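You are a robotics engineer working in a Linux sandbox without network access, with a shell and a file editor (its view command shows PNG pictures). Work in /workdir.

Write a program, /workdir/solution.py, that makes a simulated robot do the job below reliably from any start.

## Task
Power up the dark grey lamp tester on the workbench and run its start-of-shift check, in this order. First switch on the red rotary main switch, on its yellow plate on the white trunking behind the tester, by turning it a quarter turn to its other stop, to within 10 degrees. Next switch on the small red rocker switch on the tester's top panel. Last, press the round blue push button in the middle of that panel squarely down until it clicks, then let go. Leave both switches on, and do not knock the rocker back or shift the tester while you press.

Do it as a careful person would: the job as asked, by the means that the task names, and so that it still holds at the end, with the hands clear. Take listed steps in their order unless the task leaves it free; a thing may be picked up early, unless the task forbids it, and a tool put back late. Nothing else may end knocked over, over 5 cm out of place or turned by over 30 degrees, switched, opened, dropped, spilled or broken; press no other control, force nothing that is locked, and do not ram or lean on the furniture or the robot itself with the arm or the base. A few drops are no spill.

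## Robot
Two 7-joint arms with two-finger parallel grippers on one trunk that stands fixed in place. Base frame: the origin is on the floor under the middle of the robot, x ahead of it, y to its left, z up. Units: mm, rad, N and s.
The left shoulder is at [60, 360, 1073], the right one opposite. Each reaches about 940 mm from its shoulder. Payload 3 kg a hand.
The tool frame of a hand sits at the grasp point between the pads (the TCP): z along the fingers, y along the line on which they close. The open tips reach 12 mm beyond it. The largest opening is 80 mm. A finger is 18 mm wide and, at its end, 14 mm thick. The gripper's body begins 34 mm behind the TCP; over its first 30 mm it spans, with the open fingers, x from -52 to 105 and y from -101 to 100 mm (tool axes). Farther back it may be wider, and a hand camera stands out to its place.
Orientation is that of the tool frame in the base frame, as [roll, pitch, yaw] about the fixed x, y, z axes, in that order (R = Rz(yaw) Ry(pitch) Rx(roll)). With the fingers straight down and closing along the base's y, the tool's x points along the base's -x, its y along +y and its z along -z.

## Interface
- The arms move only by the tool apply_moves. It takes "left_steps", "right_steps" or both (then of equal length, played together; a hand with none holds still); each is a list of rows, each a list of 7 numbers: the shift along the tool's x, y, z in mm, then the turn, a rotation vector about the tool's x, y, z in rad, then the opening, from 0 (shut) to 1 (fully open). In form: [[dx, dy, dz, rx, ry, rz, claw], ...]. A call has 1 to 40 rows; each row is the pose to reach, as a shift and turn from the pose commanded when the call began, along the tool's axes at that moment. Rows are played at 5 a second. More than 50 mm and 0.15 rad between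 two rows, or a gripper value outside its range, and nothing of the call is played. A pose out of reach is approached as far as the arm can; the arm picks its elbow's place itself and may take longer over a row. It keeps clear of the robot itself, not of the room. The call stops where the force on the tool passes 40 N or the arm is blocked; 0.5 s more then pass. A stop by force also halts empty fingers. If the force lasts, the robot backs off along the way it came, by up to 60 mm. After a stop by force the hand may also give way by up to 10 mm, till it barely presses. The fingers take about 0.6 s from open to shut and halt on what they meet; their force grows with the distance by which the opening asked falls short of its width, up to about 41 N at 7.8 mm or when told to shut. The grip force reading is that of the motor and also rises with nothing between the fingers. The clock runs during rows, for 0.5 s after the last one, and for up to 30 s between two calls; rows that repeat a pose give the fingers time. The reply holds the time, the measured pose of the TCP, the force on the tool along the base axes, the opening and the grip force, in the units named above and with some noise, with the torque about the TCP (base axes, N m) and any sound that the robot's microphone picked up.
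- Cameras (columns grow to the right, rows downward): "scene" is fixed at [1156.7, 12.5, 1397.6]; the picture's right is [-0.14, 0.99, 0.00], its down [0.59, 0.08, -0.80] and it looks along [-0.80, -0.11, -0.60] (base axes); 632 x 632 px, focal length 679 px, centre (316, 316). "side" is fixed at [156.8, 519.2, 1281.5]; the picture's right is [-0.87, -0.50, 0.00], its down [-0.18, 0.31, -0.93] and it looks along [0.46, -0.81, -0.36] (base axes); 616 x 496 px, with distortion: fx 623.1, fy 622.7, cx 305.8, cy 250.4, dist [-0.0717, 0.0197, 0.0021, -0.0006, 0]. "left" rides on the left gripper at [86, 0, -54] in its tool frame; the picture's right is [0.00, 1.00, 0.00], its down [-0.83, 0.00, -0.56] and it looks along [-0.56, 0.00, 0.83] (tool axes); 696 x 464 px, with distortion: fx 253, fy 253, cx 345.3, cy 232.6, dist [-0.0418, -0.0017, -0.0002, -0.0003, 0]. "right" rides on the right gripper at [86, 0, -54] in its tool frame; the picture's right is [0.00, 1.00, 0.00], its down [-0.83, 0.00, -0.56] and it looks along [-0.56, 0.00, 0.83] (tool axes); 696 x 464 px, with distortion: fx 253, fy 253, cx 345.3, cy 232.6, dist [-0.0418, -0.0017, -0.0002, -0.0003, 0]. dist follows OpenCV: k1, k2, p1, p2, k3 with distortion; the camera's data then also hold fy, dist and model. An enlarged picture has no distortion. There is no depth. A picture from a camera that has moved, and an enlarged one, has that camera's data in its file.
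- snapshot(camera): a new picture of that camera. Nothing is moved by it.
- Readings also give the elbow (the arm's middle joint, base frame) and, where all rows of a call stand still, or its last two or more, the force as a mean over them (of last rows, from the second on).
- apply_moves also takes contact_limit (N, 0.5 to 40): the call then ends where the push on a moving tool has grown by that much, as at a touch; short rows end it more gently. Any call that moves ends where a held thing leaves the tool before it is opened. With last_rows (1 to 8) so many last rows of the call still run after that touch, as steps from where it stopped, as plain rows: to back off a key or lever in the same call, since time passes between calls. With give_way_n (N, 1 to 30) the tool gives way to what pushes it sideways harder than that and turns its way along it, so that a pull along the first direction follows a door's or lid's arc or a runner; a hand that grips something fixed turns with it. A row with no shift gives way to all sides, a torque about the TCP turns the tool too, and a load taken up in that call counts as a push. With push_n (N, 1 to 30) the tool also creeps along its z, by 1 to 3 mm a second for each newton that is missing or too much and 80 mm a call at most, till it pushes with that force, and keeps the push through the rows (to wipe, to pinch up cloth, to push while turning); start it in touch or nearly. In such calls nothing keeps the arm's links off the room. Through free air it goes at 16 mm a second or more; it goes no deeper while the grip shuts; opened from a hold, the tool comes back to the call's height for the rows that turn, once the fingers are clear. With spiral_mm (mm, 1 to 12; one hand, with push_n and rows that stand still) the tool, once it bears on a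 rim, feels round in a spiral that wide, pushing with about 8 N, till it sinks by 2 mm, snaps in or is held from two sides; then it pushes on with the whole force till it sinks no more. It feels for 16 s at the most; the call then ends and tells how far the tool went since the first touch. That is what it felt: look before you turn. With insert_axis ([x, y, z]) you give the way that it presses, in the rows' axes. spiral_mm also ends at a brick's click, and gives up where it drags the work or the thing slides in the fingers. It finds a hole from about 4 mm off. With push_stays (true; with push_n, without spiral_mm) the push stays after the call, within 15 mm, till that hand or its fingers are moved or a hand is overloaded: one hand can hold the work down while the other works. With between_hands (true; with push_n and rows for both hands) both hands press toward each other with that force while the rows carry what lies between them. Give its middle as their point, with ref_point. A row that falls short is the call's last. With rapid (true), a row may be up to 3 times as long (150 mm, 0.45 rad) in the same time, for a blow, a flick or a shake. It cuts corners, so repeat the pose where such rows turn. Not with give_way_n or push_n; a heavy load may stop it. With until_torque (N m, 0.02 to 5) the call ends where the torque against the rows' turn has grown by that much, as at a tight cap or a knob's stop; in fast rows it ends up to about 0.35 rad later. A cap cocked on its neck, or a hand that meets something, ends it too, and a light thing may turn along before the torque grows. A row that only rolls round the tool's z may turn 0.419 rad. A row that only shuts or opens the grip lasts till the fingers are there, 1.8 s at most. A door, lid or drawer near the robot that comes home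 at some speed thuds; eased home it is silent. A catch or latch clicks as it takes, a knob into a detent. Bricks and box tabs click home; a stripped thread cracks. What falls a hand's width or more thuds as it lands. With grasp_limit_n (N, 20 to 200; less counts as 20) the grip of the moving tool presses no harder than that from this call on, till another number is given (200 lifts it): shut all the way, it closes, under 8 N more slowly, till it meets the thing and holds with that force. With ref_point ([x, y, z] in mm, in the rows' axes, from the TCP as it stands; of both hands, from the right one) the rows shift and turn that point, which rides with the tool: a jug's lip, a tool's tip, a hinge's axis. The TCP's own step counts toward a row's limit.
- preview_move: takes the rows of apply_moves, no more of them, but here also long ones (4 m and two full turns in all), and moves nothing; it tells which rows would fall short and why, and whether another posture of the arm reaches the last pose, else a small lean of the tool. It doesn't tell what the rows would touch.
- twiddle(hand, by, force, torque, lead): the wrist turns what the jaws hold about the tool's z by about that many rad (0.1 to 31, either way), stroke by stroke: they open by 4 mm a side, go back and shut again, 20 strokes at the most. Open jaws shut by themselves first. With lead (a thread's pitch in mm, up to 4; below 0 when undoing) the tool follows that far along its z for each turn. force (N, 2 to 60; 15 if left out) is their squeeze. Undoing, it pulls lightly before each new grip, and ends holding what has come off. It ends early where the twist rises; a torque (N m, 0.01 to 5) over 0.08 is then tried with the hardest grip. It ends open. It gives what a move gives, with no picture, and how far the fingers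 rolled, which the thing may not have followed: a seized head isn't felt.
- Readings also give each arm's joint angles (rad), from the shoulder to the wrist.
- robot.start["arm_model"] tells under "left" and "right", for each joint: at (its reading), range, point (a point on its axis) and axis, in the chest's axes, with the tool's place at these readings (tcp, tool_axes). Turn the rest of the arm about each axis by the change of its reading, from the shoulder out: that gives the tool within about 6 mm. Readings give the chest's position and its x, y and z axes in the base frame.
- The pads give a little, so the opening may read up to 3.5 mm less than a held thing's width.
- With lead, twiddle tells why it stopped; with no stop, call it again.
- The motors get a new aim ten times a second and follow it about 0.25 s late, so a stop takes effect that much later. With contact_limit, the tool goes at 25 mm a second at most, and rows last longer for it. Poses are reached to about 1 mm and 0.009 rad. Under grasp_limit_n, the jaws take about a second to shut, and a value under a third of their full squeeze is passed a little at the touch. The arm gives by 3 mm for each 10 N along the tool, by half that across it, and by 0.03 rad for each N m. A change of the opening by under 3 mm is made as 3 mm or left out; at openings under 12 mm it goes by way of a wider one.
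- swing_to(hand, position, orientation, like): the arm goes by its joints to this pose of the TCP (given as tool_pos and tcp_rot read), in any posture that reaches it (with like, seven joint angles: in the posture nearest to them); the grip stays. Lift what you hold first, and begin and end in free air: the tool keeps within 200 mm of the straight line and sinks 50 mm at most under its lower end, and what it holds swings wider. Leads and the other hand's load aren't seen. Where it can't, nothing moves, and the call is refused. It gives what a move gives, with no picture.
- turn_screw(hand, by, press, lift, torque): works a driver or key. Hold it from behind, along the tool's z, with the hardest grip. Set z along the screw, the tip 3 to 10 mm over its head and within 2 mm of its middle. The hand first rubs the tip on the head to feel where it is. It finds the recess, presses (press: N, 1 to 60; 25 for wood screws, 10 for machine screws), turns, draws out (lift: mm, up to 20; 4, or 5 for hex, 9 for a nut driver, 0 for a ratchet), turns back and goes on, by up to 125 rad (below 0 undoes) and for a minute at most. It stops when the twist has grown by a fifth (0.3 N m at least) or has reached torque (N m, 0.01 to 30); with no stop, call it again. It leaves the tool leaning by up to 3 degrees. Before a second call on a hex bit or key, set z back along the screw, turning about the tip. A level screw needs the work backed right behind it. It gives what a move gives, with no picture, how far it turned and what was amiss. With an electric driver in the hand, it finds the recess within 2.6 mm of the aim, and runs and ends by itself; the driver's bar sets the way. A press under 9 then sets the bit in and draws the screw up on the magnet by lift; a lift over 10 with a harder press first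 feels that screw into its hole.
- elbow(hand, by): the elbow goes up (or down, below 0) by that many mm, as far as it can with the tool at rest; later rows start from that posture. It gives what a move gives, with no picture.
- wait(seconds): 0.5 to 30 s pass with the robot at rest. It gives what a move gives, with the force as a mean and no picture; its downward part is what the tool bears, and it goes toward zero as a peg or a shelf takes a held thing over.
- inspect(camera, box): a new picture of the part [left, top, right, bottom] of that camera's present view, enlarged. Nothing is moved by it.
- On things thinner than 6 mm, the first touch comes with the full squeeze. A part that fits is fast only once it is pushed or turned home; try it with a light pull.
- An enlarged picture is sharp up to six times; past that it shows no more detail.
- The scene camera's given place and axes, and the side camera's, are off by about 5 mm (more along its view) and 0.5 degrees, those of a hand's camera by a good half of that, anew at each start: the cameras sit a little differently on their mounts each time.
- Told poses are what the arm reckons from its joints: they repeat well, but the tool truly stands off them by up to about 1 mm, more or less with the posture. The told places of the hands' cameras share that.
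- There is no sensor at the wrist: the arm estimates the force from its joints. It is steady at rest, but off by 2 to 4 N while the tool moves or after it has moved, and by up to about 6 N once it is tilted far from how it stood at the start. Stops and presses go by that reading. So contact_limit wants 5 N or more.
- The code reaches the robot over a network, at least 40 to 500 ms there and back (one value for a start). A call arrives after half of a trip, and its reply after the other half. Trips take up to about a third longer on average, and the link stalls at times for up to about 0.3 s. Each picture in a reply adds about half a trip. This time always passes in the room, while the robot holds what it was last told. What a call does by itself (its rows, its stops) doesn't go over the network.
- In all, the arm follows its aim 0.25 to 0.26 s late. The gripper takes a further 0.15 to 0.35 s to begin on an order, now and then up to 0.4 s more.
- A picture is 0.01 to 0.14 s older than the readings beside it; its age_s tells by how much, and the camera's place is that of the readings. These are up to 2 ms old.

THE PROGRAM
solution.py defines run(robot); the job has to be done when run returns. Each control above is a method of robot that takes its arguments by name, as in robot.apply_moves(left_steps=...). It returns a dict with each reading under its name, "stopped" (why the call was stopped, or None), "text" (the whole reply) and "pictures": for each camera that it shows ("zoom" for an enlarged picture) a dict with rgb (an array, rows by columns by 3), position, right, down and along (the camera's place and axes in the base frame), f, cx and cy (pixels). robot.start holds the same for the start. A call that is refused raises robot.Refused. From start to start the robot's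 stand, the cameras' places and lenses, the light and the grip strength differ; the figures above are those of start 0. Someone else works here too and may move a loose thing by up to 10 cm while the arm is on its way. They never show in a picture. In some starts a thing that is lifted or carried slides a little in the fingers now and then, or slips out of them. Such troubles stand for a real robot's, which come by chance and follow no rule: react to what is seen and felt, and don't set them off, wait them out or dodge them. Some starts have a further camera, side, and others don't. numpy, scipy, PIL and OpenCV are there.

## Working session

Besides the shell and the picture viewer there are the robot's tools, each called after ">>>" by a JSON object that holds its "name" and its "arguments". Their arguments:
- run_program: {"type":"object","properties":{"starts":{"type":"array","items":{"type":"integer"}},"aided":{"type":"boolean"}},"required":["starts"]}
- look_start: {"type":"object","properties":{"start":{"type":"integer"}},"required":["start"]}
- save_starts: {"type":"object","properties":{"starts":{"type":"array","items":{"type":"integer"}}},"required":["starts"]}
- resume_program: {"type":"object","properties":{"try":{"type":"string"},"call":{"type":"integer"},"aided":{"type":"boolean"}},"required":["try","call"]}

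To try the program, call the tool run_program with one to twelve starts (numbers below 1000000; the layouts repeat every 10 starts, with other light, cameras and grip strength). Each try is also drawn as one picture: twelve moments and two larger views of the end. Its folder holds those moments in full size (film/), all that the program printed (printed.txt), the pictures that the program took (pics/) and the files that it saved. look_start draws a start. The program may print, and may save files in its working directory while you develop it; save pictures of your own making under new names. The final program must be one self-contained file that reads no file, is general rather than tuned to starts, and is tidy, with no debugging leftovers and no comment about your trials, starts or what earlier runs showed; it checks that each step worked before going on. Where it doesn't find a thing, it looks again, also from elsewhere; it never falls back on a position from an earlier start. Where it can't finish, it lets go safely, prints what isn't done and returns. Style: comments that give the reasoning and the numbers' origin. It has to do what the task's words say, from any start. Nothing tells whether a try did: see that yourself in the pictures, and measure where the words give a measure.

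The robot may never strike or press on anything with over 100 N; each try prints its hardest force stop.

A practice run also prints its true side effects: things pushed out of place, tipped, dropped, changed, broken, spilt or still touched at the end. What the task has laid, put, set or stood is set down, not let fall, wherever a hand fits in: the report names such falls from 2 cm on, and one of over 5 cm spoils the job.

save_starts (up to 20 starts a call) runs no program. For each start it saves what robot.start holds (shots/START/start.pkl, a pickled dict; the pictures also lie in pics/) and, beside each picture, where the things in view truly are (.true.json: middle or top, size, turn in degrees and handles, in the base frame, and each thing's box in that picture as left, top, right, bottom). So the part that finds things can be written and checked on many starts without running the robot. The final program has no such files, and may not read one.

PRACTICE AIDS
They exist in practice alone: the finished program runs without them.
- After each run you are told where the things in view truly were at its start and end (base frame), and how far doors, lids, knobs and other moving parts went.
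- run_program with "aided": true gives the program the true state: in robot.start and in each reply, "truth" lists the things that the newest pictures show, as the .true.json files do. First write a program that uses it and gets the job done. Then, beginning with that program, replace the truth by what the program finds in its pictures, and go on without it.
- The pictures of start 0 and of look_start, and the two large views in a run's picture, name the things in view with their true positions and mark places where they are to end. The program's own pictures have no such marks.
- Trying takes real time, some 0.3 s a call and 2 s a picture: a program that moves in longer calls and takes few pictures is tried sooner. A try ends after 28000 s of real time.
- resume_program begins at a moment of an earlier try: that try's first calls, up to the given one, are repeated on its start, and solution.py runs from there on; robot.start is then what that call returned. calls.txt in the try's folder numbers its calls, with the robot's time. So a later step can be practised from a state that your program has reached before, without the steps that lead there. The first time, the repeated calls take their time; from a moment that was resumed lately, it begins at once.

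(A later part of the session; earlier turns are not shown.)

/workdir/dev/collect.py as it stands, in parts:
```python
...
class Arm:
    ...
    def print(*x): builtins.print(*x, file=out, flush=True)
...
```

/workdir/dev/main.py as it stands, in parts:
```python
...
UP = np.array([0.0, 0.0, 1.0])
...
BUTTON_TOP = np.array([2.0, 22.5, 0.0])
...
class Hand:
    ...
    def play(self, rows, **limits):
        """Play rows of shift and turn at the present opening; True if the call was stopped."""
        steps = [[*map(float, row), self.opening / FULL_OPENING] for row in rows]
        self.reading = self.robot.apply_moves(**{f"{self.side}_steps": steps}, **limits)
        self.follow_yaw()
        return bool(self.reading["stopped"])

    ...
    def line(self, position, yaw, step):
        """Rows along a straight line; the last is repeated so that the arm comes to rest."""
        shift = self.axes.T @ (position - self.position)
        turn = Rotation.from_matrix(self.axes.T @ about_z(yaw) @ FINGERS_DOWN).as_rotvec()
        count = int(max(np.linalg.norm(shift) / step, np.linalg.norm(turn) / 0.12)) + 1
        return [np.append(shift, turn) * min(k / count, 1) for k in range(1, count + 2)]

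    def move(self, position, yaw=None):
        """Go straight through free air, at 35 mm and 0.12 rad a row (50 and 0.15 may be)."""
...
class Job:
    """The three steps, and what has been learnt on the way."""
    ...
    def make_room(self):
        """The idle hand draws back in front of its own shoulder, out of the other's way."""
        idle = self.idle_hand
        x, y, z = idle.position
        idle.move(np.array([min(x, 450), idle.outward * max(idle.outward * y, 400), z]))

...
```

>>> {"name": "run_program", "arguments": {"starts": [6,7,8]}}

```text
start 6: the program ran to its end; ended at 100 s after 48 calls; force stops 0; side effects: none; picture: runs/011_start6/film.png
truly, at the start (base frame, mm): red main switch middle [741.0, 25.0, 781.0], turned to 0.0 degrees (shut 0.0, open 90.0); tester switch middle [563.0, -150.0, 814.0], turned to -12.0 degrees (shut -12.0, open 12.0); blue test button middle [567.0, -105.0, 816.0], slid to -0.0 (shut 0.0, open 4.0); water bottle middle [955.0, 316.0, 1200.0], turned -128.0 degrees; tester plug middle [742.0, -160.0, 785.0], turned -90.0 degrees; driver start lever middle [647.0, 507.0, 927.0], turned to -0.0 degrees (shut 0.0, open 4.0); lamp tester middle [575.0, -100.0, 789.0], turned -90.0 degrees; blue parts tray middle [585.0, 165.0, 774.0], turned -90.0 degrees; electric screwdriver middle [633.0, 520.0, 944.0], turned -95.0 degrees; yellow parts tray middle [585.0, 65.0, 774.0], turned -90.0 degrees; tester cord middle [669.0, -79.0, 772.0]
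truly, at the end (base frame, mm): red main switch middle [741.0, 25.0, 781.0], turned to 90.0 degrees (shut 0.0, open 90.0); tester switch middle [563.0, -150.0, 814.0], turned to 12.0 degrees (shut -12.0, open 12.0); blue test button middle [567.0, -105.0, 816.0], slid to -0.0 (shut 0.0, open 4.0); water bottle middle [955.0, 316.0, 1200.0], turned -128.0 degrees; driver start lever middle [647.0, 507.0, 927.0], turned to -0.0 degrees (shut 0.0, open 4.0); blue parts tray middle [585.0, 165.0, 774.0], turned -90.0 degrees; electric screwdriver middle [633.0, 520.0, 944.0], turned -95.0 degrees; yellow parts tray middle [585.0, 65.0, 774.0], turned -90.0 degrees
truly, parts that move: red main switch turns from 0 (shut) to 90 (open) degrees: 0 at the start, 0 to 90 on the way, 90 at the end; tester switch turns from -12 (shut) to 12 (open) degrees: -12 at the start, -12 to 12 on the way, 12 at the end; blue test button slides from 0 (shut) to 4 (open) mm: -0 at the start, -0 to 4 on the way, -0 at the end; driver start lever turns from 0 (shut) to 4 (open) degrees: -0 at the start, -0 to -0 on the way, -0 at the end; feeder switch turns from -12 (shut) to 12 (open) degrees: -12 at the start, -12 to -12 on the way, -12 at the end; feeder speed knob turns from 0 (shut) to 180 (open) degrees: 0 at the start, 0 to 0 on the way, 0 at the end; tool drawer slides from 0 (shut) to 270 (open) mm: 0 at the start, 0 to 0 on the way, 0 at the end
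Main switch on: turned by 91 degrees.
Rocker on, test button clicked and let go; the tester stands 0.2 mm from where it stood before that.

start 7: the program ran to its end; ended at 95 s after 48 calls; force stops 0; side effects: none; picture: runs/011_start7/film.png
truly, at the start (base frame, mm): red main switch middle [741.0, 125.0, 781.0], turned to 0.0 degrees (shut 0.0, open 90.0); tester switch middle [563.0, -50.0, 814.0], turned to -12.0 degrees (shut -12.0, open 12.0); blue test button middle [567.0, -5.0, 816.0], slid to -0.0 (shut 0.0, open 4.0); driver start lever middle [647.0, 607.0, 927.0], turned to -0.0 degrees (shut 0.0, open 4.0); direction switch middle [639.0, 636.0, 971.0], slid to 0.0 (shut 0.0, open 7.0); electric screwdriver middle [633.0, 620.0, 944.0], turned -95.0 degrees; lamp tester middle [575.0, 0.0, 789.0], turned -90.0 degrees; blue parts tray middle [585.0, 265.0, 774.0], turned -90.0 degrees; tester plug middle [742.0, -60.0, 785.0], turned -90.0 degrees; yellow parts tray middle [585.0, 165.0, 774.0], turned -90.0 degrees; tester cord middle [669.0, 21.0, 772.0]; torque ring middle [632.0, 618.0, 834.0], turned to 90.0 degrees (shut 0.0, open 180.0); screwdriver cord middle [823.0, 483.0, 801.0]; feeder switch middle [871.0, 428.0, 800.0], turned to -12.0 degrees (shut -12.0, open 12.0); white film roll middle [920.0, 632.0, 1096.0], turned 180.0 degrees; driver bit middle [632.0, 617.0, 805.0], turned to 0.0 degrees (shut 0.0, open 360.0)
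truly, at the end (base frame, mm): red main switch middle [741.0, 125.0, 781.0], turned to 90.0 degrees (shut 0.0, open 90.0); tester switch middle [563.0, -50.0, 814.0], turned to 12.0 degrees (shut -12.0, open 12.0); blue test button middle [567.0, -5.0, 816.0], slid to -0.0 (shut 0.0, open 4.0); driver start lever middle [647.0, 607.0, 927.0], turned to -0.0 degrees (shut 0.0, open 4.0); direction switch middle [639.0, 636.0, 971.0], slid to 0.0 (shut 0.0, open 7.0); water bottle middle [955.0, 416.0, 1200.0], turned -128.0 degrees; electric screwdriver middle [633.0, 620.0, 944.0], turned -95.0 degrees; blue parts tray middle [585.0, 265.0, 774.0], turned -90.0 degrees; yellow parts tray middle [585.0, 165.0, 774.0], turned -90.0 degrees; torque ring middle [632.0, 618.0, 834.0], turned to 90.0 degrees (shut 0.0, open 180.0); screwdriver cord middle [823.0, 483.0, 801.0]; feeder switch middle [871.0, 428.0, 800.0], turned to -12.0 degrees (shut -12.0, open 12.0); driver bit middle [632.0, 617.0, 805.0], turned to 0.0 degrees (shut 0.0, open 360.0)
truly, parts that move: red main switch turns from 0 (shut) to 90 (open) degrees: 0 at the start, 0 to 90 on the way, 90 at the end; tester switch turns from -12 (shut) to 12 (open) degrees: -12 at the start, -12 to 12 on the way, 12 at the end; blue test button slides from 0 (shut) to 4 (open) mm: -0 at the start, -0 to 4 on the way, -0 at the end; driver start lever turns from 0 (shut) to 4 (open) degrees: -0 at the start, -0 to -0 on the way, -0 at the end; direction switch slides from 0 (shut) to 7 (open) mm: 0 at the start, 0 to 0 on the way, 0 at the end; torque ring turns from 0 (shut) to 180 (open) degrees: 90 at the start, 90 to 90 on the way, 90 at the end; feeder switch turns from -12 (shut) to 12 (open) degrees: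 -12 at the start, -12 to -12 on the way, -12 at the end; driver bit turns from 0 (shut) to 360 (open) degrees: 0 at the start, 0 to 0 on the way, 0 at the end
Main switch on: turned by 90 degrees.
Rocker on, test button clicked and let go; the tester stands 0.2 mm from where it stood before that.

start 8: the program ran to its end; ended at 91 s after 48 calls; force stops 0; side effects: none; picture: runs/011_start8/film.png
truly, at the start (base frame, mm): red main switch middle [741.0, 75.0, 781.0], turned to 0.0 degrees (shut 0.0, open 90.0); tester switch middle [563.0, -100.0, 814.0], turned to -12.0 degrees (shut -12.0, open 12.0); blue test button middle [567.0, -55.0, 816.0], slid to -0.0 (shut 0.0, open 4.0); water bottle middle [955.0, 366.0, 1200.0], turned -128.0 degrees; blue parts tray middle [585.0, 215.0, 774.0], turned -90.0 degrees; black screw middle [610.0, 202.0, 766.0], turned -176.0 degrees; black screw middle [610.0, 230.0, 766.0], turned 75.0 degrees; black screw middle [580.0, 202.0, 766.0], turned -33.0 degrees; black screw middle [580.0, 230.0, 766.0], turned -142.0 degrees; lamp tester middle [575.0, -50.0, 789.0], turned -90.0 degrees; black screw middle [550.0, 202.0, 766.0], turned 109.0 degrees; black screw middle [550.0, 230.0, 766.0], turned 0.0 degrees; yellow parts tray middle [585.0, 115.0, 774.0], turned -90.0 degrees; driver start lever middle [647.0, 557.0, 927.0], turned to -0.0 degrees (shut 0.0, open 4.0); tester plug middle [742.0, -110.0, 785.0], turned -90.0 degrees; electric screwdriver middle [633.0, 570.0, 944.0], turned -95.0 degrees
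truly, at the end (base frame, mm): red main switch middle [741.0, 75.0, 781.0], turned to 90.0 degrees (shut 0.0, open 90.0); tester switch middle [563.0, -100.0, 814.0], turned to 12.0 degrees (shut -12.0, open 12.0); blue test button middle [567.0, -55.0, 816.0], slid to -0.0 (shut 0.0, open 4.0); water bottle middle [955.0, 366.0, 1200.0], turned -128.0 degrees; blue parts tray middle [585.0, 215.0, 774.0], turned -90.0 degrees; black screw middle [610.0, 202.0, 766.0], turned -176.0 degrees; black screw middle [610.0, 230.0, 766.0], turned 75.0 degrees; black screw middle [580.0, 202.0, 766.0], turned -33.0 degrees; black screw middle [580.0, 230.0, 766.0], turned -142.0 degrees; black screw middle [550.0, 202.0, 766.0], turned 109.0 degrees; black screw middle [550.0, 230.0, 766.0], turned 0.0 degrees; yellow parts tray middle [585.0, 115.0, 774.0], turned -90.0 degrees; driver start lever middle [647.0, 557.0, 927.0], turned to -0.0 degrees (shut 0.0, open 4.0); electric screwdriver middle [633.0, 570.0, 944.0], turned -95.0 degrees
truly, parts that move: red main switch turns from 0 (shut) to 90 (open) degrees: 0 at the start, 0 to 90 on the way, 90 at the end; tester switch turns from -12 (shut) to 12 (open) degrees: -12 at the start, -12 to 12 on the way, 12 at the end; blue test button slides from 0 (shut) to 4 (open) mm: -0 at the start, -0 to 4 on the way, -0 at the end; driver start lever turns from 0 (shut) to 4 (open) degrees: -0 at the start, -0 to -0 on the way, -0 at the end; feeder switch turns from -12 (shut) to 12 (open) degrees: -12 at the start, -12 to -12 on the way, -12 at the end; feeder speed knob turns from 0 (shut) to 180 (open) degrees: 0 at the start, 0 to 0 on the way, 0 at the end
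Main switch on: turned by 90 degrees.
Rocker on, test button clicked and let go; the tester stands 0.2 mm from where it stood before that.
```

```bash
cd /workdir/runs; for s in 6 7 8; do echo; grep -A1 -E "limit': 25" 011_start$s/log.txt | cut -c1-300; done
```

```text
29 l 19 [0.41, 0.44, 21.3, 0.0, -0.0, 0.0, 0.0] {'contact_limit': 25} -> 66.0 [576.8, -150.7, 827.7] [-179.7, -0.2, -179.8] F [-0.7, 3.2, 10.5] M [-0.08, 0.11, -0.13] op 0.0 click None
30 l 3 [1.17, -0.13, -53.0, -0.0, -0.0, 0.0, 0.0] {} -> 67.5 [574.3, -150.6, 874.2] [-180.0, 0.3, -179.8] F [0.1, 0.3, -0.5] M [0.06, 0.21, -0.24] op 0.0 None None
--
39 l 20 [0.48, 0.61, 21.78, -0.01, 0.0, 0.0, 0.0] {'contact_limit': 25} -> 83.7 [567.5, -106.0, 829.2] [-179.9, -0.1, -179.6] F [-4.3, 2.4, 10.4] M [0.12, -0.02, -0.14] op 0.0 click None
40 l 3 [0.05, 0.17, -54.62, -0.0, -0.0, 0.0, 0.0] {} -> 85.2 [567.5, -105.4, 879.2] [179.7, 0.0, 179.9] F [-0.1, -0.5, -1.2] M [0.2, 0.03, -0.21] op 0.0 None None

29 l 19 [0.23, -0.28, 21.23, 0.0, -0.0, 0.0, 0.0] {'contact_limit': 25} -> 62.5 [577.6, -49.3, 827.1] [-179.6, 0.0, 179.7] F [-2.4, 2.4, 13.3] M [-0.11, 0.05, -0.09] op 0.0 click None
30 l 3 [1.23, -0.27, -53.57, -0.01, -0.0, -0.01, 0.0] {} -> 64.0 [575.4, -49.4, 875.0] [179.9, 0.1, -179.8] F [-0.9, -0.4, -0.2] M [-0.19, -0.09, -0.08] op 0.0 None None
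--
39 l 19 [0.95, 0.56, 21.21, 0.0, 0.0, -0.01, 0.0] {'contact_limit': 25} -> 79.2 [568.0, -4.2, 829.1] [-180.0, 0.1, -179.7] F [-2.8, 2.1, 10.8] M [-0.1, -0.12, 0.06] op 0.0 click None
40 l 3 [-0.07, 0.1, -54.59, 0.0, 0.0, 0.01, 0.0] {} -> 80.8 [567.7, -3.7, 879.0] [-180.0, 0.0, -179.7] F [-1.3, 0.0, -0.3] M [-0.09, -0.21, -0.15] op 0.0 None None

29 l 19 [0.09, 0.34, 21.26, -0.0, 0.0, 0.0, 0.0] {'contact_limit': 25} -> 60.2 [576.5, -98.7, 827.7] [-179.8, 0.2, -179.9] F [-1.5, 3.9, 11.6] M [0.08, 0.13, 0.11] op 0.0 click None
30 l 3 [0.79, -0.82, -52.64, -0.0, 0.0, 0.0, 0.0] {} -> 61.6 [575.0, -100.1, 873.7] [179.8, -0.1, -180.0] F [0.7, 0.4, -1.5] M [-0.07, -0.02, 0.02] op 0.0 None None
--
39 l 19 [-0.24, 0.3, 20.87, -0.0, -0.0, 0.0, 0.0] {'contact_limit': 25} -> 76.5 [566.8, -54.4, 829.3] [180.0, 0.0, 179.9] F [-1.3, 2.6, 9.3] M [0.05, 0.15, -0.02] op 0.0 click None
40 l 3 [-0.22, 0.03, -54.53, 0.0, 0.0, -0.0, 0.0] {} -> 77.9 [567.5, -54.2, 879.1] [180.0, -0.1, -180.0] F [-0.1, -0.1, -0.8] M [0.05, 0.05, -0.05] op 0.0 None None
```

```bash
cd /workdir; cat > dev/tail_varA.py <<'EOF'


# ---- development variants, chosen by layout
_init = Job.__init__


def _variant_init(self, robot):
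    _init(self, robot)
    k = int(round((self.places[MainSwitch][1] - 25) / 50))
    if k == 0:
        print("VARIANT right hand")
        self.hand, self.idle_hand = self.idle_hand, self.hand
    elif k == 1:
        print("VARIANT nothing seen at first")
        self.places = {MainSwitch: None, Tester: None}
    else:
        print("VARIANT tester shoved after the first look")
        h = self.idle_hand
        P = self.places[Tester]
        h.opening = 0.0
        a = np.array([P[0] - 45, P[1] - 110, 0])
        h.move(np.array([a[0], a[1], 950.0]), 0.0)
        h.move(np.array([a[0], a[1], 795.0]), 0.0)
        h.play(h.line(np.array([a[0], a[1] + 5, 795.0]), 0.0, 5))
        h.move(np.array([a[0], a[1], 900.0]), 0.0)
        b = np.array([P[0] + 95, P[1] + 60, 900.0])
        h.move(b, 0.0)
        h.move(b - 90 * UP, 0.0)
        h.play(h.line(h.position + [-95, 0, 0], 0.0, 4))
        h.play(h.line(h.position + [10, 0, 0], 0.0, 4))
        h.move(h.position + 200 * UP, 0.0)
        h.move(h.home, 0.0)


Job.__init__ = _variant_init
EOF
cat dev/main.py dev/tail_log.py dev/tail_varA.py > solution.py; python3 - <<'EOF'
import json,glob
t=json.load(open(sorted(glob.glob('/workdir/shots/1/pics/*scene.true.json')+glob.glob('/workdir/shots/1/*scene.true.json'))[0]))
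for x in (t['things'] if isinstance(t,dict) else t):
    if 'tester' in x['name'] or 'tray' in x['name']: print(x)
EOF
```

```text
{'name': 'tester switch', 'centre': [563.0, -50.0, 814.0], 'handles': [[562.0, -50.0, 816.0]], 'moves': 'turns', 'axis': [0.0, 1.0, 0.0], 'pivot': [563.0, -50.0, 813.0], 'now': -12.0, 'shut_open': [-12.0, 12.0], 'box': [206, 379, 222, 390]}
{'name': 'blue parts tray', 'centre': [585.0, 265.0, 774.0], 'size': [85.0, 120.0, 28.0], 'yaw': -90.0, 'tilt': 0, 'foot_top_z': [760.0, 788.0], 'box': [372, 470, 490, 596]}
{'name': 'yellow parts tray', 'centre': [585.0, 165.0, 774.0], 'size': [85.0, 120.0, 28.0], 'yaw': -90.0, 'tilt': 0, 'foot_top_z': [760.0, 788.0], 'box': [293, 436, 408, 550]}
{'name': 'lamp tester', 'centre': [575.0, 0.0, 789.0], 'size': [150.0, 110.0, 58.0], 'yaw': -90.0, 'tilt': 0, 'foot_top_z': [760.0, 818.0], 'box': [165, 363, 315, 486]}
{'name': 'tester plug', 'centre': [742.0, -60.0, 785.0], 'size': [34.0, 36.0, 45.0], 'yaw': -90.0, 'tilt': 0, 'foot_top_z': [762.0, 807.0], 'box': [84, 465, 128, 509]}
```

```bash
cd /workdir; python3 - <<'EOF'
p='dev/tail_varA.py'
s=open(p).read()
i=s.index("        a = np.array([P[0] - 45"); j=s.index("        b = np.array")
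s=s[:i]+s[j:]
s=s.replace("h = self.idle_hand","self.make_room()\n        h = self.hand").replace("P[1] + 60, 900.0","P[1] + 50, 900.0")
open(p,'w').write(s)
EOF
cat dev/main.py dev/tail_log.py dev/tail_varA.py > solution.py
```

```text
(no output)
```

>>> {"name": "run_program", "arguments": {"starts": [10,11,12]}}

```text
start 10: the program ran to its end; ended at 87 s after 48 calls; force stops 0; side effects: none; picture: runs/012_start10/film.png
truly, at the start (base frame, mm): red main switch middle [741.0, 25.0, 781.0], turned to 0.0 degrees (shut 0.0, open 90.0); tester switch middle [563.0, -150.0, 814.0], turned to -12.0 degrees (shut -12.0, open 12.0); blue test button middle [567.0, -105.0, 816.0], slid to -0.0 (shut 0.0, open 4.0); yellow parts tray middle [585.0, 65.0, 774.0], turned -90.0 degrees; blue parts tray middle [585.0, 165.0, 774.0], turned -90.0 degrees; lamp tester middle [575.0, -100.0, 789.0], turned -90.0 degrees; tester cord middle [669.0, -79.0, 772.0]; tester plug middle [742.0, -160.0, 785.0], turned -90.0 degrees
truly, at the end (base frame, mm): red main switch middle [741.0, 25.0, 781.0], turned to 90.0 degrees (shut 0.0, open 90.0); tester switch middle [563.0, -150.0, 814.0], turned to 12.0 degrees (shut -12.0, open 12.0); blue test button middle [567.0, -105.0, 816.0], slid to -0.0 (shut 0.0, open 4.0); driver start lever middle [647.0, 507.0, 927.0], turned to -0.0 degrees (shut 0.0, open 4.0); electric screwdriver middle [633.0, 520.0, 944.0], turned -95.0 degrees; torque ring middle [632.0, 518.0, 834.0], turned to 90.0 degrees (shut 0.0, open 180.0); lamp tester middle [575.0, -100.0, 789.0], turned -90.0 degrees; driver bit middle [632.0, 517.0, 805.0], turned to 0.0 degrees (shut 0.0, open 360.0); round foam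 pad middle [504.0, 571.0, 762.0], turned -90.0 degrees; round foam pad middle [521.0, 574.0, 762.0], turned -90.0 degrees; round foam pad middle [500.0, 587.0, 762.0], turned -90.0 degrees; round foam pad middle [537.0, 578.0, 762.0], turned -90.0 degrees; round foam pad middle [517.0, 591.0, 762.0], turned -90.0 degrees; round foam pad middle [497.0, 604.0, 762.0], turned -90.0 degrees; round foam pad middle [534.0, 595.0, 762.0], turned -90.0 degrees; round foam pad middle [514.0, 608.0, 762.0], turned -90.0 degrees
truly, parts that move: red main switch turns from 0 (shut) to 90 (open) degrees: 0 at the start, 0 to 90 on the way, 90 at the end; tester switch turns from -12 (shut) to 12 (open) degrees: -12 at the start, -12 to 12 on the way, 12 at the end; blue test button slides from 0 (shut) to 4 (open) mm: -0 at the start, -0 to 4 on the way, -0 at the end; driver start lever turns from 0 (shut) to 4 (open) degrees: -0 at the start, -0 to -0 on the way, -0 at the end; torque ring turns from 0 (shut) to 180 (open) degrees: 90 at the start, 90 to 90 on the way, 90 at the end; driver bit turns from 0 (shut) to 360 (open) degrees: 0 at the start, 0 to 0 on the way, 0 at the end; feeder switch turns from -12 (shut) to 12 (open) degrees: -12 at the start, -12 to -12 on the way, -12 at the end; feeder speed knob turns from 0 (shut) to 180 (open) degrees: 0 at the start, 0 to 0 on the way, 0 at the end
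VARIANT right hand
Main switch on: turned by 90 degrees.
Rocker on, test button clicked and let go; the tester stands 0.5 mm from where it stood before that.

start 11: the program ran to its end; ended at 124 s after 72 calls; force stops 0; side effects: tester was pushed out of place; picture: runs/012_start11/film.png
truly, at the start (base frame, mm): red main switch middle [741.0, 125.0, 781.0], turned to 0.0 degrees (shut 0.0, open 90.0); tester switch middle [563.0, -50.0, 814.0], turned to -12.0 degrees (shut -12.0, open 12.0); blue test button middle [567.0, -5.0, 816.0], slid to -0.0 (shut 0.0, open 4.0); yellow parts tray middle [585.0, 165.0, 774.0], turned -90.0 degrees; blue parts tray middle [585.0, 265.0, 774.0], turned -90.0 degrees; black screw middle [610.0, 252.0, 766.0], turned -176.0 degrees; lamp tester middle [575.0, 0.0, 789.0], turned -90.0 degrees; tester cord middle [669.0, 21.0, 772.0]
truly, at the end (base frame, mm): red main switch middle [741.0, 125.0, 781.0], turned to 90.0 degrees (shut 0.0, open 90.0); tester switch middle [498.0, -55.0, 814.0], turned to 12.0 degrees (shut -12.0, open 12.0); blue test button middle [500.0, -10.0, 816.0], slid to -0.0 (shut 0.0, open 4.0); yellow parts tray middle [585.0, 165.0, 774.0], turned -90.0 degrees; blue parts tray middle [585.0, 265.0, 774.0], turned -90.0 degrees; black screw middle [610.0, 252.0, 766.0], turned -176.0 degrees; lamp tester middle [507.0, -5.0, 789.0], turned -88.0 degrees; tester cord middle [633.0, 17.0, 775.0]
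truly, parts that move: red main switch turns from 0 (shut) to 90 (open) degrees: 0 at the start, 0 to 90 on the way, 90 at the end; tester switch turns from -12 (shut) to 12 (open) degrees: -12 at the start, -12 to 12 on the way, 12 at the end; blue test button slides from 0 (shut) to 4 (open) mm: -0 at the start, -0 to 4 on the way, -0 at the end; feeder speed knob turns from 0 (shut) to 180 (open) degrees: 0 at the start, 0 to 0 on the way, 0 at the end
VARIANT tester shoved after the first look
Main switch on: turned by 91 degrees.
Rocker on, test button clicked and let go; the tester stands 0.2 mm from where it stood before that.

start 12: the program ran to its end; ended at 91 s after 60 calls; force stops 0; side effects: none; picture: runs/012_start12/film.png
truly, at the start (base frame, mm): red main switch middle [741.0, 75.0, 781.0], turned to 0.0 degrees (shut 0.0, open 90.0); tester switch middle [563.0, -100.0, 814.0], turned to -12.0 degrees (shut -12.0, open 12.0); blue test button middle [567.0, -55.0, 816.0], slid to -0.0 (shut 0.0, open 4.0); black screw middle [610.0, 202.0, 766.0], turned -176.0 degrees; black screw middle [610.0, 230.0, 766.0], turned 75.0 degrees; blue parts tray middle [585.0, 215.0, 774.0], turned -90.0 degrees; black screw middle [580.0, 202.0, 766.0], turned -33.0 degrees; black screw middle [580.0, 230.0, 766.0], turned -142.0 degrees; black screw middle [550.0, 202.0, 766.0], turned 109.0 degrees; black screw middle [550.0, 230.0, 766.0], turned 0.0 degrees; yellow parts tray middle [585.0, 115.0, 774.0], turned -90.0 degrees; driver start lever middle [647.0, 557.0, 927.0], turned to -0.0 degrees (shut 0.0, open 4.0); lamp tester middle [575.0, -50.0, 789.0], turned -90.0 degrees; tester cord middle [669.0, -29.0, 772.0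]; electric screwdriver middle [633.0, 570.0, 944.0], turned -95.0 degrees; feeder switch middle [871.0, 378.0, 800.0], turned to -12.0 degrees (shut -12.0, open 12.0)
truly, at the end (base frame, mm): red main switch middle [741.0, 75.0, 781.0], turned to 90.0 degrees (shut 0.0, open 90.0); tester switch middle [563.0, -100.0, 814.0], turned to 12.0 degrees (shut -12.0, open 12.0); blue test button middle [567.0, -55.0, 816.0], slid to -0.0 (shut 0.0, open 4.0); black screw middle [610.0, 202.0, 766.0], turned -176.0 degrees; black screw middle [610.0, 230.0, 766.0], turned 75.0 degrees; blue parts tray middle [585.0, 215.0, 774.0], turned -90.0 degrees; black screw middle [580.0, 202.0, 766.0], turned -33.0 degrees; black screw middle [580.0, 230.0, 766.0], turned -142.0 degrees; black screw middle [550.0, 202.0, 766.0], turned 109.0 degrees; black screw middle [550.0, 230.0, 766.0], turned 0.0 degrees; yellow parts tray middle [585.0, 115.0, 774.0], turned -90.0 degrees; water bottle middle [955.0, 366.0, 1200.0], turned -128.0 degrees; driver start lever middle [647.0, 557.0, 927.0], turned to -0.0 degrees (shut 0.0, open 4.0); tester cord middle [669.0, -29.0, 772.0]; electric screwdriver middle [633.0, 570.0, 944.0], turned -95.0 degrees; lamp tester middle [575.0, -50.0, 789.0], turned -90.0 degrees
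truly, parts that move: red main switch turns from 0 (shut) to 90 (open) degrees: 0 at the start, 0 to 90 on the way, 90 at the end; tester switch turns from -12 (shut) to 12 (open) degrees: -12 at the start, -12 to 12 on the way, 12 at the end; blue test button slides from 0 (shut) to 4 (open) mm: -0 at the start, -0 to 4 on the way, -0 at the end; driver start lever turns from 0 (shut) to 4 (open) degrees: -0 at the start, -0 to -0 on the way, -0 at the end; feeder switch turns from -12 (shut) to 12 (open) degrees: -12 at the start, -12 to -12 on the way, -12 at the end; feeder speed knob turns from 0 (shut) to 180 (open) degrees: 0 at the start, 0 to 0 on the way, 0 at the end; tool drawer slides from 0 (shut) to 270 (open) mm: 0 at the start, 0 to 0 on the way, 0 at the end
VARIANT nothing seen at first
Main switch on: turned by 90 degrees.
Rocker on, test button clicked and let go; the tester stands 0.4 mm from where it stood before that.
```

View /workdir/runs/012_start11/film.png

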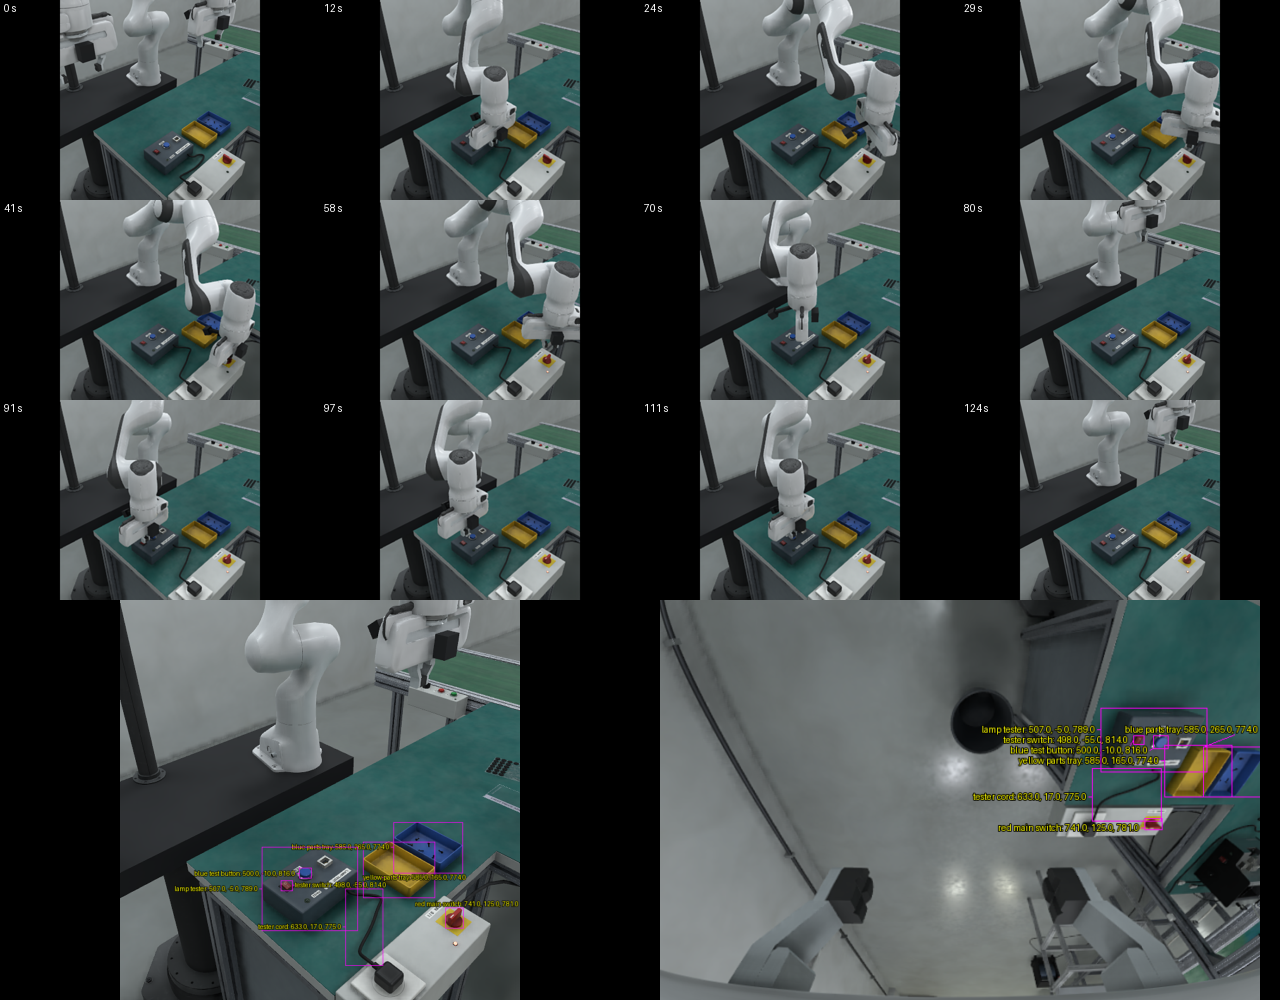

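```bash
cd /workdir/runs; sed -n '31,62p' 012_start11/log.txt | cut -c1-170; echo; head -22 012_start12/log.txt | cut -c1-170
```

```text
29 l 8 [175.71, -150.4, -0.41, 0.0, -0.0, 0.79, 0.0] {} -> 64.5 [564.5, -25.2, 900.4] [179.8, 0.1, 135.0] F [0.6, 1.2, -2.1] M [-0.05, 0.15, 0.06] op 0.0 None None
30 inspect {'camera': 'left', 'box': [210, 143, 480, 323]}
31 l 8 [-0.9, 0.0, 0.33, 0.0, 0.0, -0.79, 0.0] {} -> 67.1 [565.3, -25.8, 899.6] [179.9, 0.0, 179.7] F [-0.1, -0.1, -1.6] M [0.12, 0.13, 0.1] op 0.0 None None
32 inspect {'camera': 'left', 'box': [210, 143, 480, 323]}
33 l 8 [0.17, -0.03, -0.47, 0.0, 0.0, -0.79, 0.0] {} -> 69.8 [565.3, -25.6, 900.3] [-179.9, -0.4, -134.8] F [1.1, -2.0, -1.5] M [0.25, 0.2, 0.09] op 0.0 None None
34 inspect {'camera': 'left', 'box': [210, 143, 480, 323]}
35 l 11 [0.28, -0.05, 0.23, -0.01, -0.01, 1.14, 0.0] {} -> 73.0 [565.0, -26.0, 900.2] [180.0, 0.0, 159.9] F [0.6, -0.6, -1.2] M [0.09, 0.16, 0.13] op 0.0 None None
36 inspect {'camera': 'left', 'box': [210, 143, 480, 323]}
37 l 7 [-0.07, 0.2, 0.13, 0.0, 0.0, -0.7, 0.0] {} -> 75.5 [565.0, -25.5, 900.1] [179.8, 0.3, -159.9] F [0.7, -1.2, -1.5] M [0.27, 0.26, 0.03] op 0.0 None None
38 inspect {'camera': 'left', 'box': [210, 143, 480, 323]}
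39 l 4 [-0.5, 0.36, -100.0, 0.0, 0.01, -0.0, 0.0] {} -> 77.4 [565.2, -25.5, 1000.1] [-180.0, -0.1, -160.0] F [0.5, 0.0, -1.7] M [0.13, 0.17, 0.07] op 0.0 None None
40 l 9 [20.43, 193.96, -151.17, -0.0, -0.0, 0.35, 0.0] {} -> 79.9 [480.1, 150.5, 1150.7] [180.0, -0.1, -179.7] F [0.5, 0.3, -1.1] M [0.03, 0.12, 0.11] op 0.0 None None
41 snapshot {'camera': 'scene'}
42 snapshot {'camera': 'right'}
43 snapshot {'camera': 'left'}
44 snapshot {'camera': 'side'}
45 l 8 [-17.77, -181.38, 150.84, -0.0, -0.0, 0.79, 0.0] {} -> 83.6 [498.9, -31.9, 1000.2] [179.9, -0.1, 134.7] F [0.3, 0.6, -1.1] M [-0.02, 0.13, 0.13] op 0.0 None None
46 l 4 [0.88, 0.46, 100.49, 0.0, -0.0, -0.01, 0.0] {} -> 85.2 [497.6, -30.8, 899.3] [180.0, 0.2, 134.9] F [0.0, 0.0, -0.5] M [0.1, 0.12, 0.0] op 0.0 None None
47 inspect {'camera': 'left', 'box': [210, 143, 480, 323]}
48 l 8 [-1.1, -0.34, -3.14, -0.0, 0.0, -0.79, 0.0] {} -> 87.9 [498.4, -32.1, 902.9] [-179.6, 0.0, -179.7] F [0.8, 0.6, -1.1] M [0.11, 0.17, 0.04] op 0.0 None None
49 inspect {'camera': 'left', 'box': [210, 143, 480, 323]}
   pose Tester [498.  -31.9 822.1] [ 2.5 -8. ] cam [0.529, 1.144, 5.041, -0.003, -0.0, 0.0]
50 l 2 [-11.0, -21.77, 22.5, -0.01, -0.0, -0.04, 0.0] {} -> 89.5 [509.5, -53.7, 880.1] [179.7, 0.0, -177.8] F [0.0, 1.8, -1.6] M [0.0, 0.1, -0.04] op 0.0 None None
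51 l 3 [0.01, -0.44, 37.56, 0.0, 0.0, -0.0, 0.0] {} -> 90.9 [509.9, -53.4, 842.5] [180.0, -0.3, -177.3] F [-0.2, -0.5, -1.6] M [0.19, 0.03, 0.02] op 0.0 None None
52 inspect {'camera': 'left', 'box': [150, 103, 540, 363]}
53 l 19 [0.32, -0.54, 20.96, -0.0, -0.0, 0.0, 0.0] {'contact_limit': 25} -> 95.7 [510.1, -54.1, 827.6] [179.8, 0.2, -177.3] F [-0.5, 2.3, 11.5] M [0.16, 0.13, 0.12] op 0.
54 l 3 [0.38, 0.35, -52.94, 0.0, 0.0, 0.0, 0.0] {} -> 97.0 [509.1, -53.6, 874.9] [-179.6, 0.0, -177.7] F [-0.5, 0.3, -1.0] M [-0.02, 0.07, 0.06] op 0.0 None None
55 l 2 [-0.39, -0.42, -5.64, -0.01, -0.0, -0.0, 0.0] {} -> 98.1 [509.0, -54.6, 880.4] [179.6, 0.0, -177.7] F [-0.2, 0.3, -2.2] M [0.1, 0.06, 0.08] op 0.0 None None
56 l 8 [10.03, 23.25, -21.5, 0.01, -0.0, 0.83, 0.0] {} -> 100.5 [498.2, -31.2, 902.1] [179.9, 0.1, 135.3] F [-0.4, -0.3, -2.2] M [0.07, -0.03, 0.07] op 0.0 None None
57 inspect {'camera': 'left', 'box': [210, 143, 480, 323]}
58 l 8 [-0.53, -0.53, -0.02, 0.0, 0.0, -0.78, 0.0] {} -> 103.2 [497.7, -32.2, 901.7] [-179.6, -0.1, 180.0] F [0.4, -0.4, -0.9] M [0.18, 0.08, -0.07] op 0.0 None None
59 inspect {'camera': 'left', 'box': [210, 143, 480, 323]}

1 r 6 [69.98, -129.36, -0.08, 0.0, -0.0, 0.0, 1.0] {} -> 2.1 [449.9, -400.0, 1101.1] [180.0, 0.0, 179.9] F [-1.5, 0.0, 0.9] M [0.16, -0.16, 0.07] op 80.0 None None
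2 l 6 [162.21, -57.96, -0.42, 0.0, 0.0, -0.0, 1.0] {} -> 3.9 [480.1, 150.2, 1082.7] [179.9, 0.1, 179.9] F [1.7, -0.9, -0.3] M [0.21, 0.21, 0.16] op 80.0 None None
3 l 2 [0.1, -0.2, 0.3, 0.0, 0.0, -0.0, 1.0] {} -> 4.9 [480.3, 150.3, 1082.6] [179.9, 0.1, 179.9] F [2.0, -0.7, -0.6] M [0.17, 0.22, 0.15] op 80.0 None None
4 snapshot {'camera': 'scene'}
5 snapshot {'camera': 'right'}
6 snapshot {'camera': 'left'}
7 snapshot {'camera': 'side'}
8 l 10 [-256.94, -75.82, 123.57, 0.0, 0.0, -1.05, 1.0] {} -> 8.5 [736.7, 74.7, 957.8] [-180.0, -0.5, -120.0] F [1.6, -1.1, -0.1] M [0.22, 0.26, 0.02] op 80.0 None None
9 l 4 [-0.85, -0.73, 98.37, -0.0, -0.01, -0.0, 1.0] {} -> 9.9 [737.1, 74.4, 859.8] [179.8, 0.1, -120.0] F [1.5, -0.8, 0.0] M [0.17, 0.16, 0.04] op 80.0 None None
10 inspect {'camera': 'left', 'box': [210, 143, 480, 323]}
11 l 19 [-1.75, -3.65, 8.05, 0.0, -0.0, 2.09, 1.0] {} -> 14.6 [741.5, 74.7, 851.0] [179.9, 0.0, 120.2] F [-1.0, -0.5, -1.2] M [0.09, -0.08, 0.19] op 80.0 None None
12 inspect {'camera': 'left', 'box': [210, 143, 480, 323]}
13 l 10 [-0.2, -0.85, -1.16, 0.0, 0.0, -1.04, 1.0] {} -> 17.4 [740.7, 73.6, 852.6] [179.8, -0.2, 179.8] F [0.8, -0.3, 0.2] M [0.02, 0.15, 0.13] op 80.0 None None
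14 inspect {'camera': 'left', 'box': [210, 143, 480, 323]}
   pose MainSwitch [741.   74.1 773. ] [-1.000e-01  1.802e+02] cam [0.011, 0.399, -0.829, -0.001, 0.0, 0.0]
15 l 2 [-0.26, 0.49, 1.08, 0.0, -0.0, -0.01, 0.28] {} -> 19.2 [741.3, 74.3, 851.8] [-179.8, 0.1, -179.7] F [0.3, -1.4, -0.1] M [0.16, 0.11, 0.08] op 21.8 None None
16 l 2 [0.41, -0.08, 34.78, -0.0, 0.0, 0.0, 0.28] {} -> 20.2 [740.9, 74.1, 817.1] [179.9, 0.0, -179.7] F [0.4, -0.9, -0.7] M [0.28, 0.14, 0.17] op 21.8 None None
17 l 31 [-0.06, -0.07, 35.58, 0.0, -0.0, 0.0, 0.28] {'contact_limit': 7} -> 25.9 [740.9, 74.1, 790.9] [179.9, 0.0, -179.7] F [1.6, -1.1, 1.1] M [0.18, 0.23, 0.16] op 21.8
18 l 2 [-0.06, -0.01, -2.0, 0.0, -0.0, 0.0, 0.28] {} -> 26.9 [741.1, 74.4, 793.1] [179.9, 0.0, 179.8] F [0.9, -1.9, 0.1] M [0.26, 0.1, -0.04] op 21.8 None None
19 l 5 [0.0, 0.0, 0.0, 0.0, 0.0, 0.0, 0.0] {} -> 29.1 [741.0, 74.9, 792.9] [179.9, 0.0, 179.8] F [0.5, 0.6, 0.6] M [0.23, -0.14, -0.02] op 8.0 None None
20 l 36 [0.0, 0.0, 0.0, 0.0, 0.0, 1.61, 0.0] {'until_torque': 0.6} -> 38.0 [741.3, 74.7, 793.0] [179.9, -0.2, 89.9] F [0.4, -0.5, 0.1] M [0.12, 0.1, 0.2] op 8.0 click sto
21 l 5 [0.0, 0.0, 0.0, 0.0, 0.0, 0.0, 0.28] {} -> 39.8 [741.4, 74.7, 793.0] [179.9, -0.2, 89.9] F [0.5, -0.6, 0.2] M [0.13, 0.15, 0.17] op 22.1 None None
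```

```bash
cd /workdir; cat > dev/tail_varB.py <<'EOF'


# ---- development variants, chosen by layout
_init = Job.__init__
_turn = Job.turn_knob
_press = Job.press
STATE = {"k": 0, "turns": 0, "presses": 0}


def _variant_init(self, robot):
    _init(self, robot)
    STATE["k"] = int(round((self.places[MainSwitch][1] - 25) / 50))
    print("VARIANT", STATE["k"])


def _variant_turn(self, pose, angle, torque):
    STATE["turns"] += 1
    if STATE["turns"] == 1:
        if STATE["k"] == 0:
            angle = -angle                     # against the stop
        elif STATE["k"] == 1:
            angle = angle * 0.4                # stalls part way
        else:
            pose = pose + [0, 10, 0, 0, 0]     # a finger lands on the bar
    r = _turn(self, pose, angle, torque)
    print("turn", np.degrees(angle).round(), torque, r)
    return r


def _variant_press(self, pose, spot):
    STATE["presses"] += 1
    if STATE["presses"] == 1 and STATE["k"] == 0:
        pose = pose + [8, -12, 0, 0, 0]        # as though just moved
    elif spot is not BUTTON_TOP and STATE["presses"] < 3:
        spot = spot + [[3, 3, 0], [-2.5, -3, 0], [0, 0, 4.5]][STATE["k"]]
    r = _press(self, pose, spot)
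    print("press", spot.round(1), r)
    return r


Job.__init__, Job.turn_knob, Job.press = _variant_init, _variant_turn, _variant_press
EOF
cat dev/main.py dev/tail_log.py dev/tail_varB.py > solution.py
```

```text
(no output)
```

>>> {"name": "run_program", "arguments": {"starts": [13,15,17]}}

```text
start 13: the program ran to its end; ended at 131 s after 80 calls; force stops 0; side effects: none; picture: runs/013_start13/film.png
truly, at the start (base frame, mm): red main switch middle [741.0, 25.0, 781.0], turned to 0.0 degrees (shut 0.0, open 90.0); tester switch middle [563.0, -150.0, 814.0], turned to -12.0 degrees (shut -12.0, open 12.0); blue test button middle [567.0, -105.0, 816.0], slid to -0.0 (shut 0.0, open 4.0); blue parts tray middle [585.0, 165.0, 774.0], turned -90.0 degrees; yellow parts tray middle [585.0, 65.0, 774.0], turned -90.0 degrees; driver start lever middle [647.0, 508.0, 927.0], turned to -0.0 degrees (shut 0.0, open 4.0); lamp tester middle [575.0, -100.0, 789.0], turned -90.0 degrees; electric screwdriver middle [633.0, 520.0, 944.0], turned -95.0 degrees; tester plug middle [742.0, -160.0, 785.0], turned -90.0 degrees; water bottle middle [955.0, 316.0, 1200.0], turned -128.0 degrees
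truly, at the end (base frame, mm): red main switch middle [741.0, 25.0, 781.0], turned to 90.0 degrees (shut 0.0, open 90.0); tester switch middle [563.0, -150.0, 814.0], turned to 12.0 degrees (shut -12.0, open 12.0); blue test button middle [567.0, -105.0, 816.0], slid to -0.0 (shut 0.0, open 4.0); blue parts tray middle [585.0, 165.0, 774.0], turned -90.0 degrees; yellow parts tray middle [585.0, 65.0, 774.0], turned -90.0 degrees; driver start lever middle [647.0, 508.0, 927.0], turned to -0.0 degrees (shut 0.0, open 4.0); electric screwdriver middle [633.0, 520.0, 944.0], turned -95.0 degrees; water bottle middle [955.0, 316.0, 1200.0], turned -128.0 degrees; lamp tester middle [575.0, -100.0, 789.0], turned -90.0 degrees
truly, parts that move: red main switch turns from 0 (shut) to 90 (open) degrees: 0 at the start, 0 to 90 on the way, 90 at the end; tester switch turns from -12 (shut) to 12 (open) degrees: -12 at the start, -12 to 12 on the way, 12 at the end; blue test button slides from 0 (shut) to 4 (open) mm: -0 at the start, -0 to 4 on the way, -0 at the end; driver start lever turns from 0 (shut) to 4 (open) degrees: -0 at the start, -0 to -0 on the way, -0 at the end; feeder switch turns from -12 (shut) to 12 (open) degrees: -12 at the start, -12 to -12 on the way, -12 at the end; feeder speed knob turns from 0 (shut) to 180 (open) degrees: 0 at the start, 0 to 0 on the way, 0 at the end; tool drawer slides from 0 (shut) to 270 (open) mm: 0 at the start, 0 to 0 on the way, 0 at the end
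VARIANT 0
turn 92.0 0.6 True
turn 92.0 0.6 True
turn -92.0 0.9 True
Main switch on: turned by 91 degrees.
press [ 10.5 -22.5  -3.5] False
press [ 13.5 -19.5  -3.5] True
press [ 2.  22.5  0. ] True
Rocker on, test button clicked and let go; the tester stands 0.3 mm from where it stood before that.

start 15: the program ran to its end; ended at 107 s after 60 calls; force stops 0; side effects: none; picture: runs/013_start15/film.png
truly, at the start (base frame, mm): red main switch middle [741.0, 75.0, 781.0], turned to 0.0 degrees (shut 0.0, open 90.0); tester switch middle [563.0, -100.0, 814.0], turned to -12.0 degrees (shut -12.0, open 12.0); blue test button middle [567.0, -55.0, 816.0], slid to -0.0 (shut 0.0, open 4.0); water bottle middle [955.0, 366.0, 1200.0], turned -128.0 degrees; black screw middle [610.0, 230.0, 766.0], turned 75.0 degrees; black screw middle [610.0, 202.0, 766.0], turned -176.0 degrees; blue parts tray middle [585.0, 215.0, 774.0], turned -90.0 degrees; driver start lever middle [647.0, 557.0, 927.0], turned to -0.0 degrees (shut 0.0, open 4.0); black screw middle [580.0, 230.0, 766.0], turned -142.0 degrees; black screw middle [580.0, 202.0, 766.0], turned -33.0 degrees; grey dust mask middle [1005.0, 439.0, 1115.0], turned -90.0 degrees; black screw middle [550.0, 230.0, 766.0], turned 0.0 degrees; black screw middle [550.0, 202.0, 766.0], turned 109.0 degrees; yellow parts tray middle [585.0, 115.0, 774.0], turned -90.0 degrees; electric screwdriver middle [633.0, 570.0, 944.0], turned -95.0 degrees; lamp tester middle [575.0, -50.0, 789.0], turned -90.0 degrees
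truly, at the end (base frame, mm): red main switch middle [741.0, 75.0, 781.0], turned to 90.0 degrees (shut 0.0, open 90.0); tester switch middle [563.0, -100.0, 814.0], turned to 12.0 degrees (shut -12.0, open 12.0); blue test button middle [567.0, -55.0, 816.0], slid to -0.0 (shut 0.0, open 4.0); water bottle middle [955.0, 366.0, 1200.0], turned -128.0 degrees; black screw middle [610.0, 230.0, 766.0], turned 75.0 degrees; black screw middle [610.0, 202.0, 766.0], turned -176.0 degrees; blue parts tray middle [585.0, 215.0, 774.0], turned -90.0 degrees; driver start lever middle [647.0, 557.0, 927.0], turned to -0.0 degrees (shut 0.0, open 4.0); black screw middle [580.0, 230.0, 766.0], turned -142.0 degrees; grey dust mask middle [1005.0, 439.0, 1115.0], turned -90.0 degrees; black screw middle [580.0, 202.0, 766.0], turned -33.0 degrees; black screw middle [550.0, 230.0, 766.0], turned 0.0 degrees; black screw middle [550.0, 202.0, 766.0], turned 109.0 degrees; electric screwdriver middle [633.0, 570.0, 944.0], turned -95.0 degrees; yellow parts tray middle [585.0, 115.0, 774.0], turned -90.0 degrees; white film roll middle [920.0, 582.0, 1096.0], turned 180.0 degrees
truly, parts that move: red main switch turns from 0 (shut) to 90 (open) degrees: 0 at the start, 0 to 90 on the way, 90 at the end; tester switch turns from -12 (shut) to 12 (open) degrees: -12 at the start, -12 to 12 on the way, 12 at the end; blue test button slides from 0 (shut) to 4 (open) mm: -0 at the start, -0 to 4 on the way, -0 at the end; driver start lever turns from 0 (shut) to 4 (open) degrees: -0 at the start, -0 to -0 on the way, -0 at the end; feeder switch turns from -12 (shut) to 12 (open) degrees: -12 at the start, -12 to -12 on the way, -12 at the end; feeder speed knob turns from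 0 (shut) to 180 (open) degrees: 0 at the start, 0 to 0 on the way, 0 at the end
VARIANT 1
turn -37.0 0.6 True
turn -56.0 0.6 True
Main switch on: turned by 91 degrees.
press [  8.  -25.5  -3.5] True
press [ 2.  22.5  0. ] True
Rocker on, test button clicked and let go; the tester stands 0.4 mm from where it stood before that.

start 17: the program ran to its end; ended at 101 s after 58 calls; force stops 0; side effects: none; picture: runs/013_start17/film.png
truly, at the start (base frame, mm): red main switch middle [741.0, 125.0, 781.0], turned to 0.0 degrees (shut 0.0, open 90.0); tester switch middle [563.0, -50.0, 814.0], turned to -12.0 degrees (shut -12.0, open 12.0); blue test button middle [567.0, -5.0, 816.0], slid to -0.0 (shut 0.0, open 4.0); tester plug middle [742.0, -60.0, 785.0], turned -90.0 degrees; lamp tester middle [575.0, 0.0, 789.0], turned -90.0 degrees; black screw middle [580.0, 252.0, 766.0], turned -33.0 degrees; blue parts tray middle [585.0, 265.0, 774.0], turned -90.0 degrees; black screw middle [550.0, 252.0, 766.0], turned 109.0 degrees; yellow parts tray middle [585.0, 165.0, 774.0], turned -90.0 degrees; black screw middle [610.0, 252.0, 766.0], turned -176.0 degrees; black screw middle [550.0, 280.0, 766.0], turned 0.0 degrees; black screw middle [580.0, 280.0, 766.0], turned -142.0 degrees; tester cord middle [669.0, 21.0, 772.0]; water bottle middle [955.0, 416.0, 1200.0], turned -128.0 degrees
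truly, at the end (base frame, mm): red main switch middle [741.0, 125.0, 781.0], turned to 89.9 degrees (shut 0.0, open 90.0); tester switch middle [563.0, -50.0, 814.0], turned to 12.0 degrees (shut -12.0, open 12.0); blue test button middle [567.0, -5.0, 816.0], slid to -0.0 (shut 0.0, open 4.0); black screw middle [580.0, 252.0, 766.0], turned -33.0 degrees; blue parts tray middle [585.0, 265.0, 774.0], turned -90.0 degrees; black screw middle [550.0, 252.0, 766.0], turned 109.0 degrees; yellow parts tray middle [585.0, 165.0, 774.0], turned -90.0 degrees; black screw middle [610.0, 252.0, 766.0], turned -176.0 degrees; black screw middle [550.0, 280.0, 766.0], turned 0.0 degrees; water bottle middle [955.0, 416.0, 1200.0], turned -128.0 degrees; lamp tester middle [575.0, 0.0, 789.0], turned -90.0 degrees
truly, parts that move: red main switch turns from 0 (shut) to 90 (open) degrees: 0 at the start, 0 to 90 on the way, 89.9 at the end; tester switch turns from -12 (shut) to 12 (open) degrees: -12 at the start, -12 to 12 on the way, 12 at the end; blue test button slides from 0 (shut) to 4 (open) mm: -0 at the start, -0 to 4 on the way, -0 at the end; feeder switch turns from -12 (shut) to 12 (open) degrees: -12 at the start, -12 to -12 on the way, -12 at the end; feeder speed knob turns from 0 (shut) to 180 (open) degrees: 0 at the start, 0 to 0 on the way, 0 at the end
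VARIANT 2
turn -92.0 0.6 False
turn -92.0 0.6 True
Main switch on: turned by 90 degrees.
press [ 10.5 -22.5   1. ] True
press [ 2.  22.5  0. ] True
Rocker on, test button clicked and let go; the tester stands 0.2 mm from where it stood before that.
```

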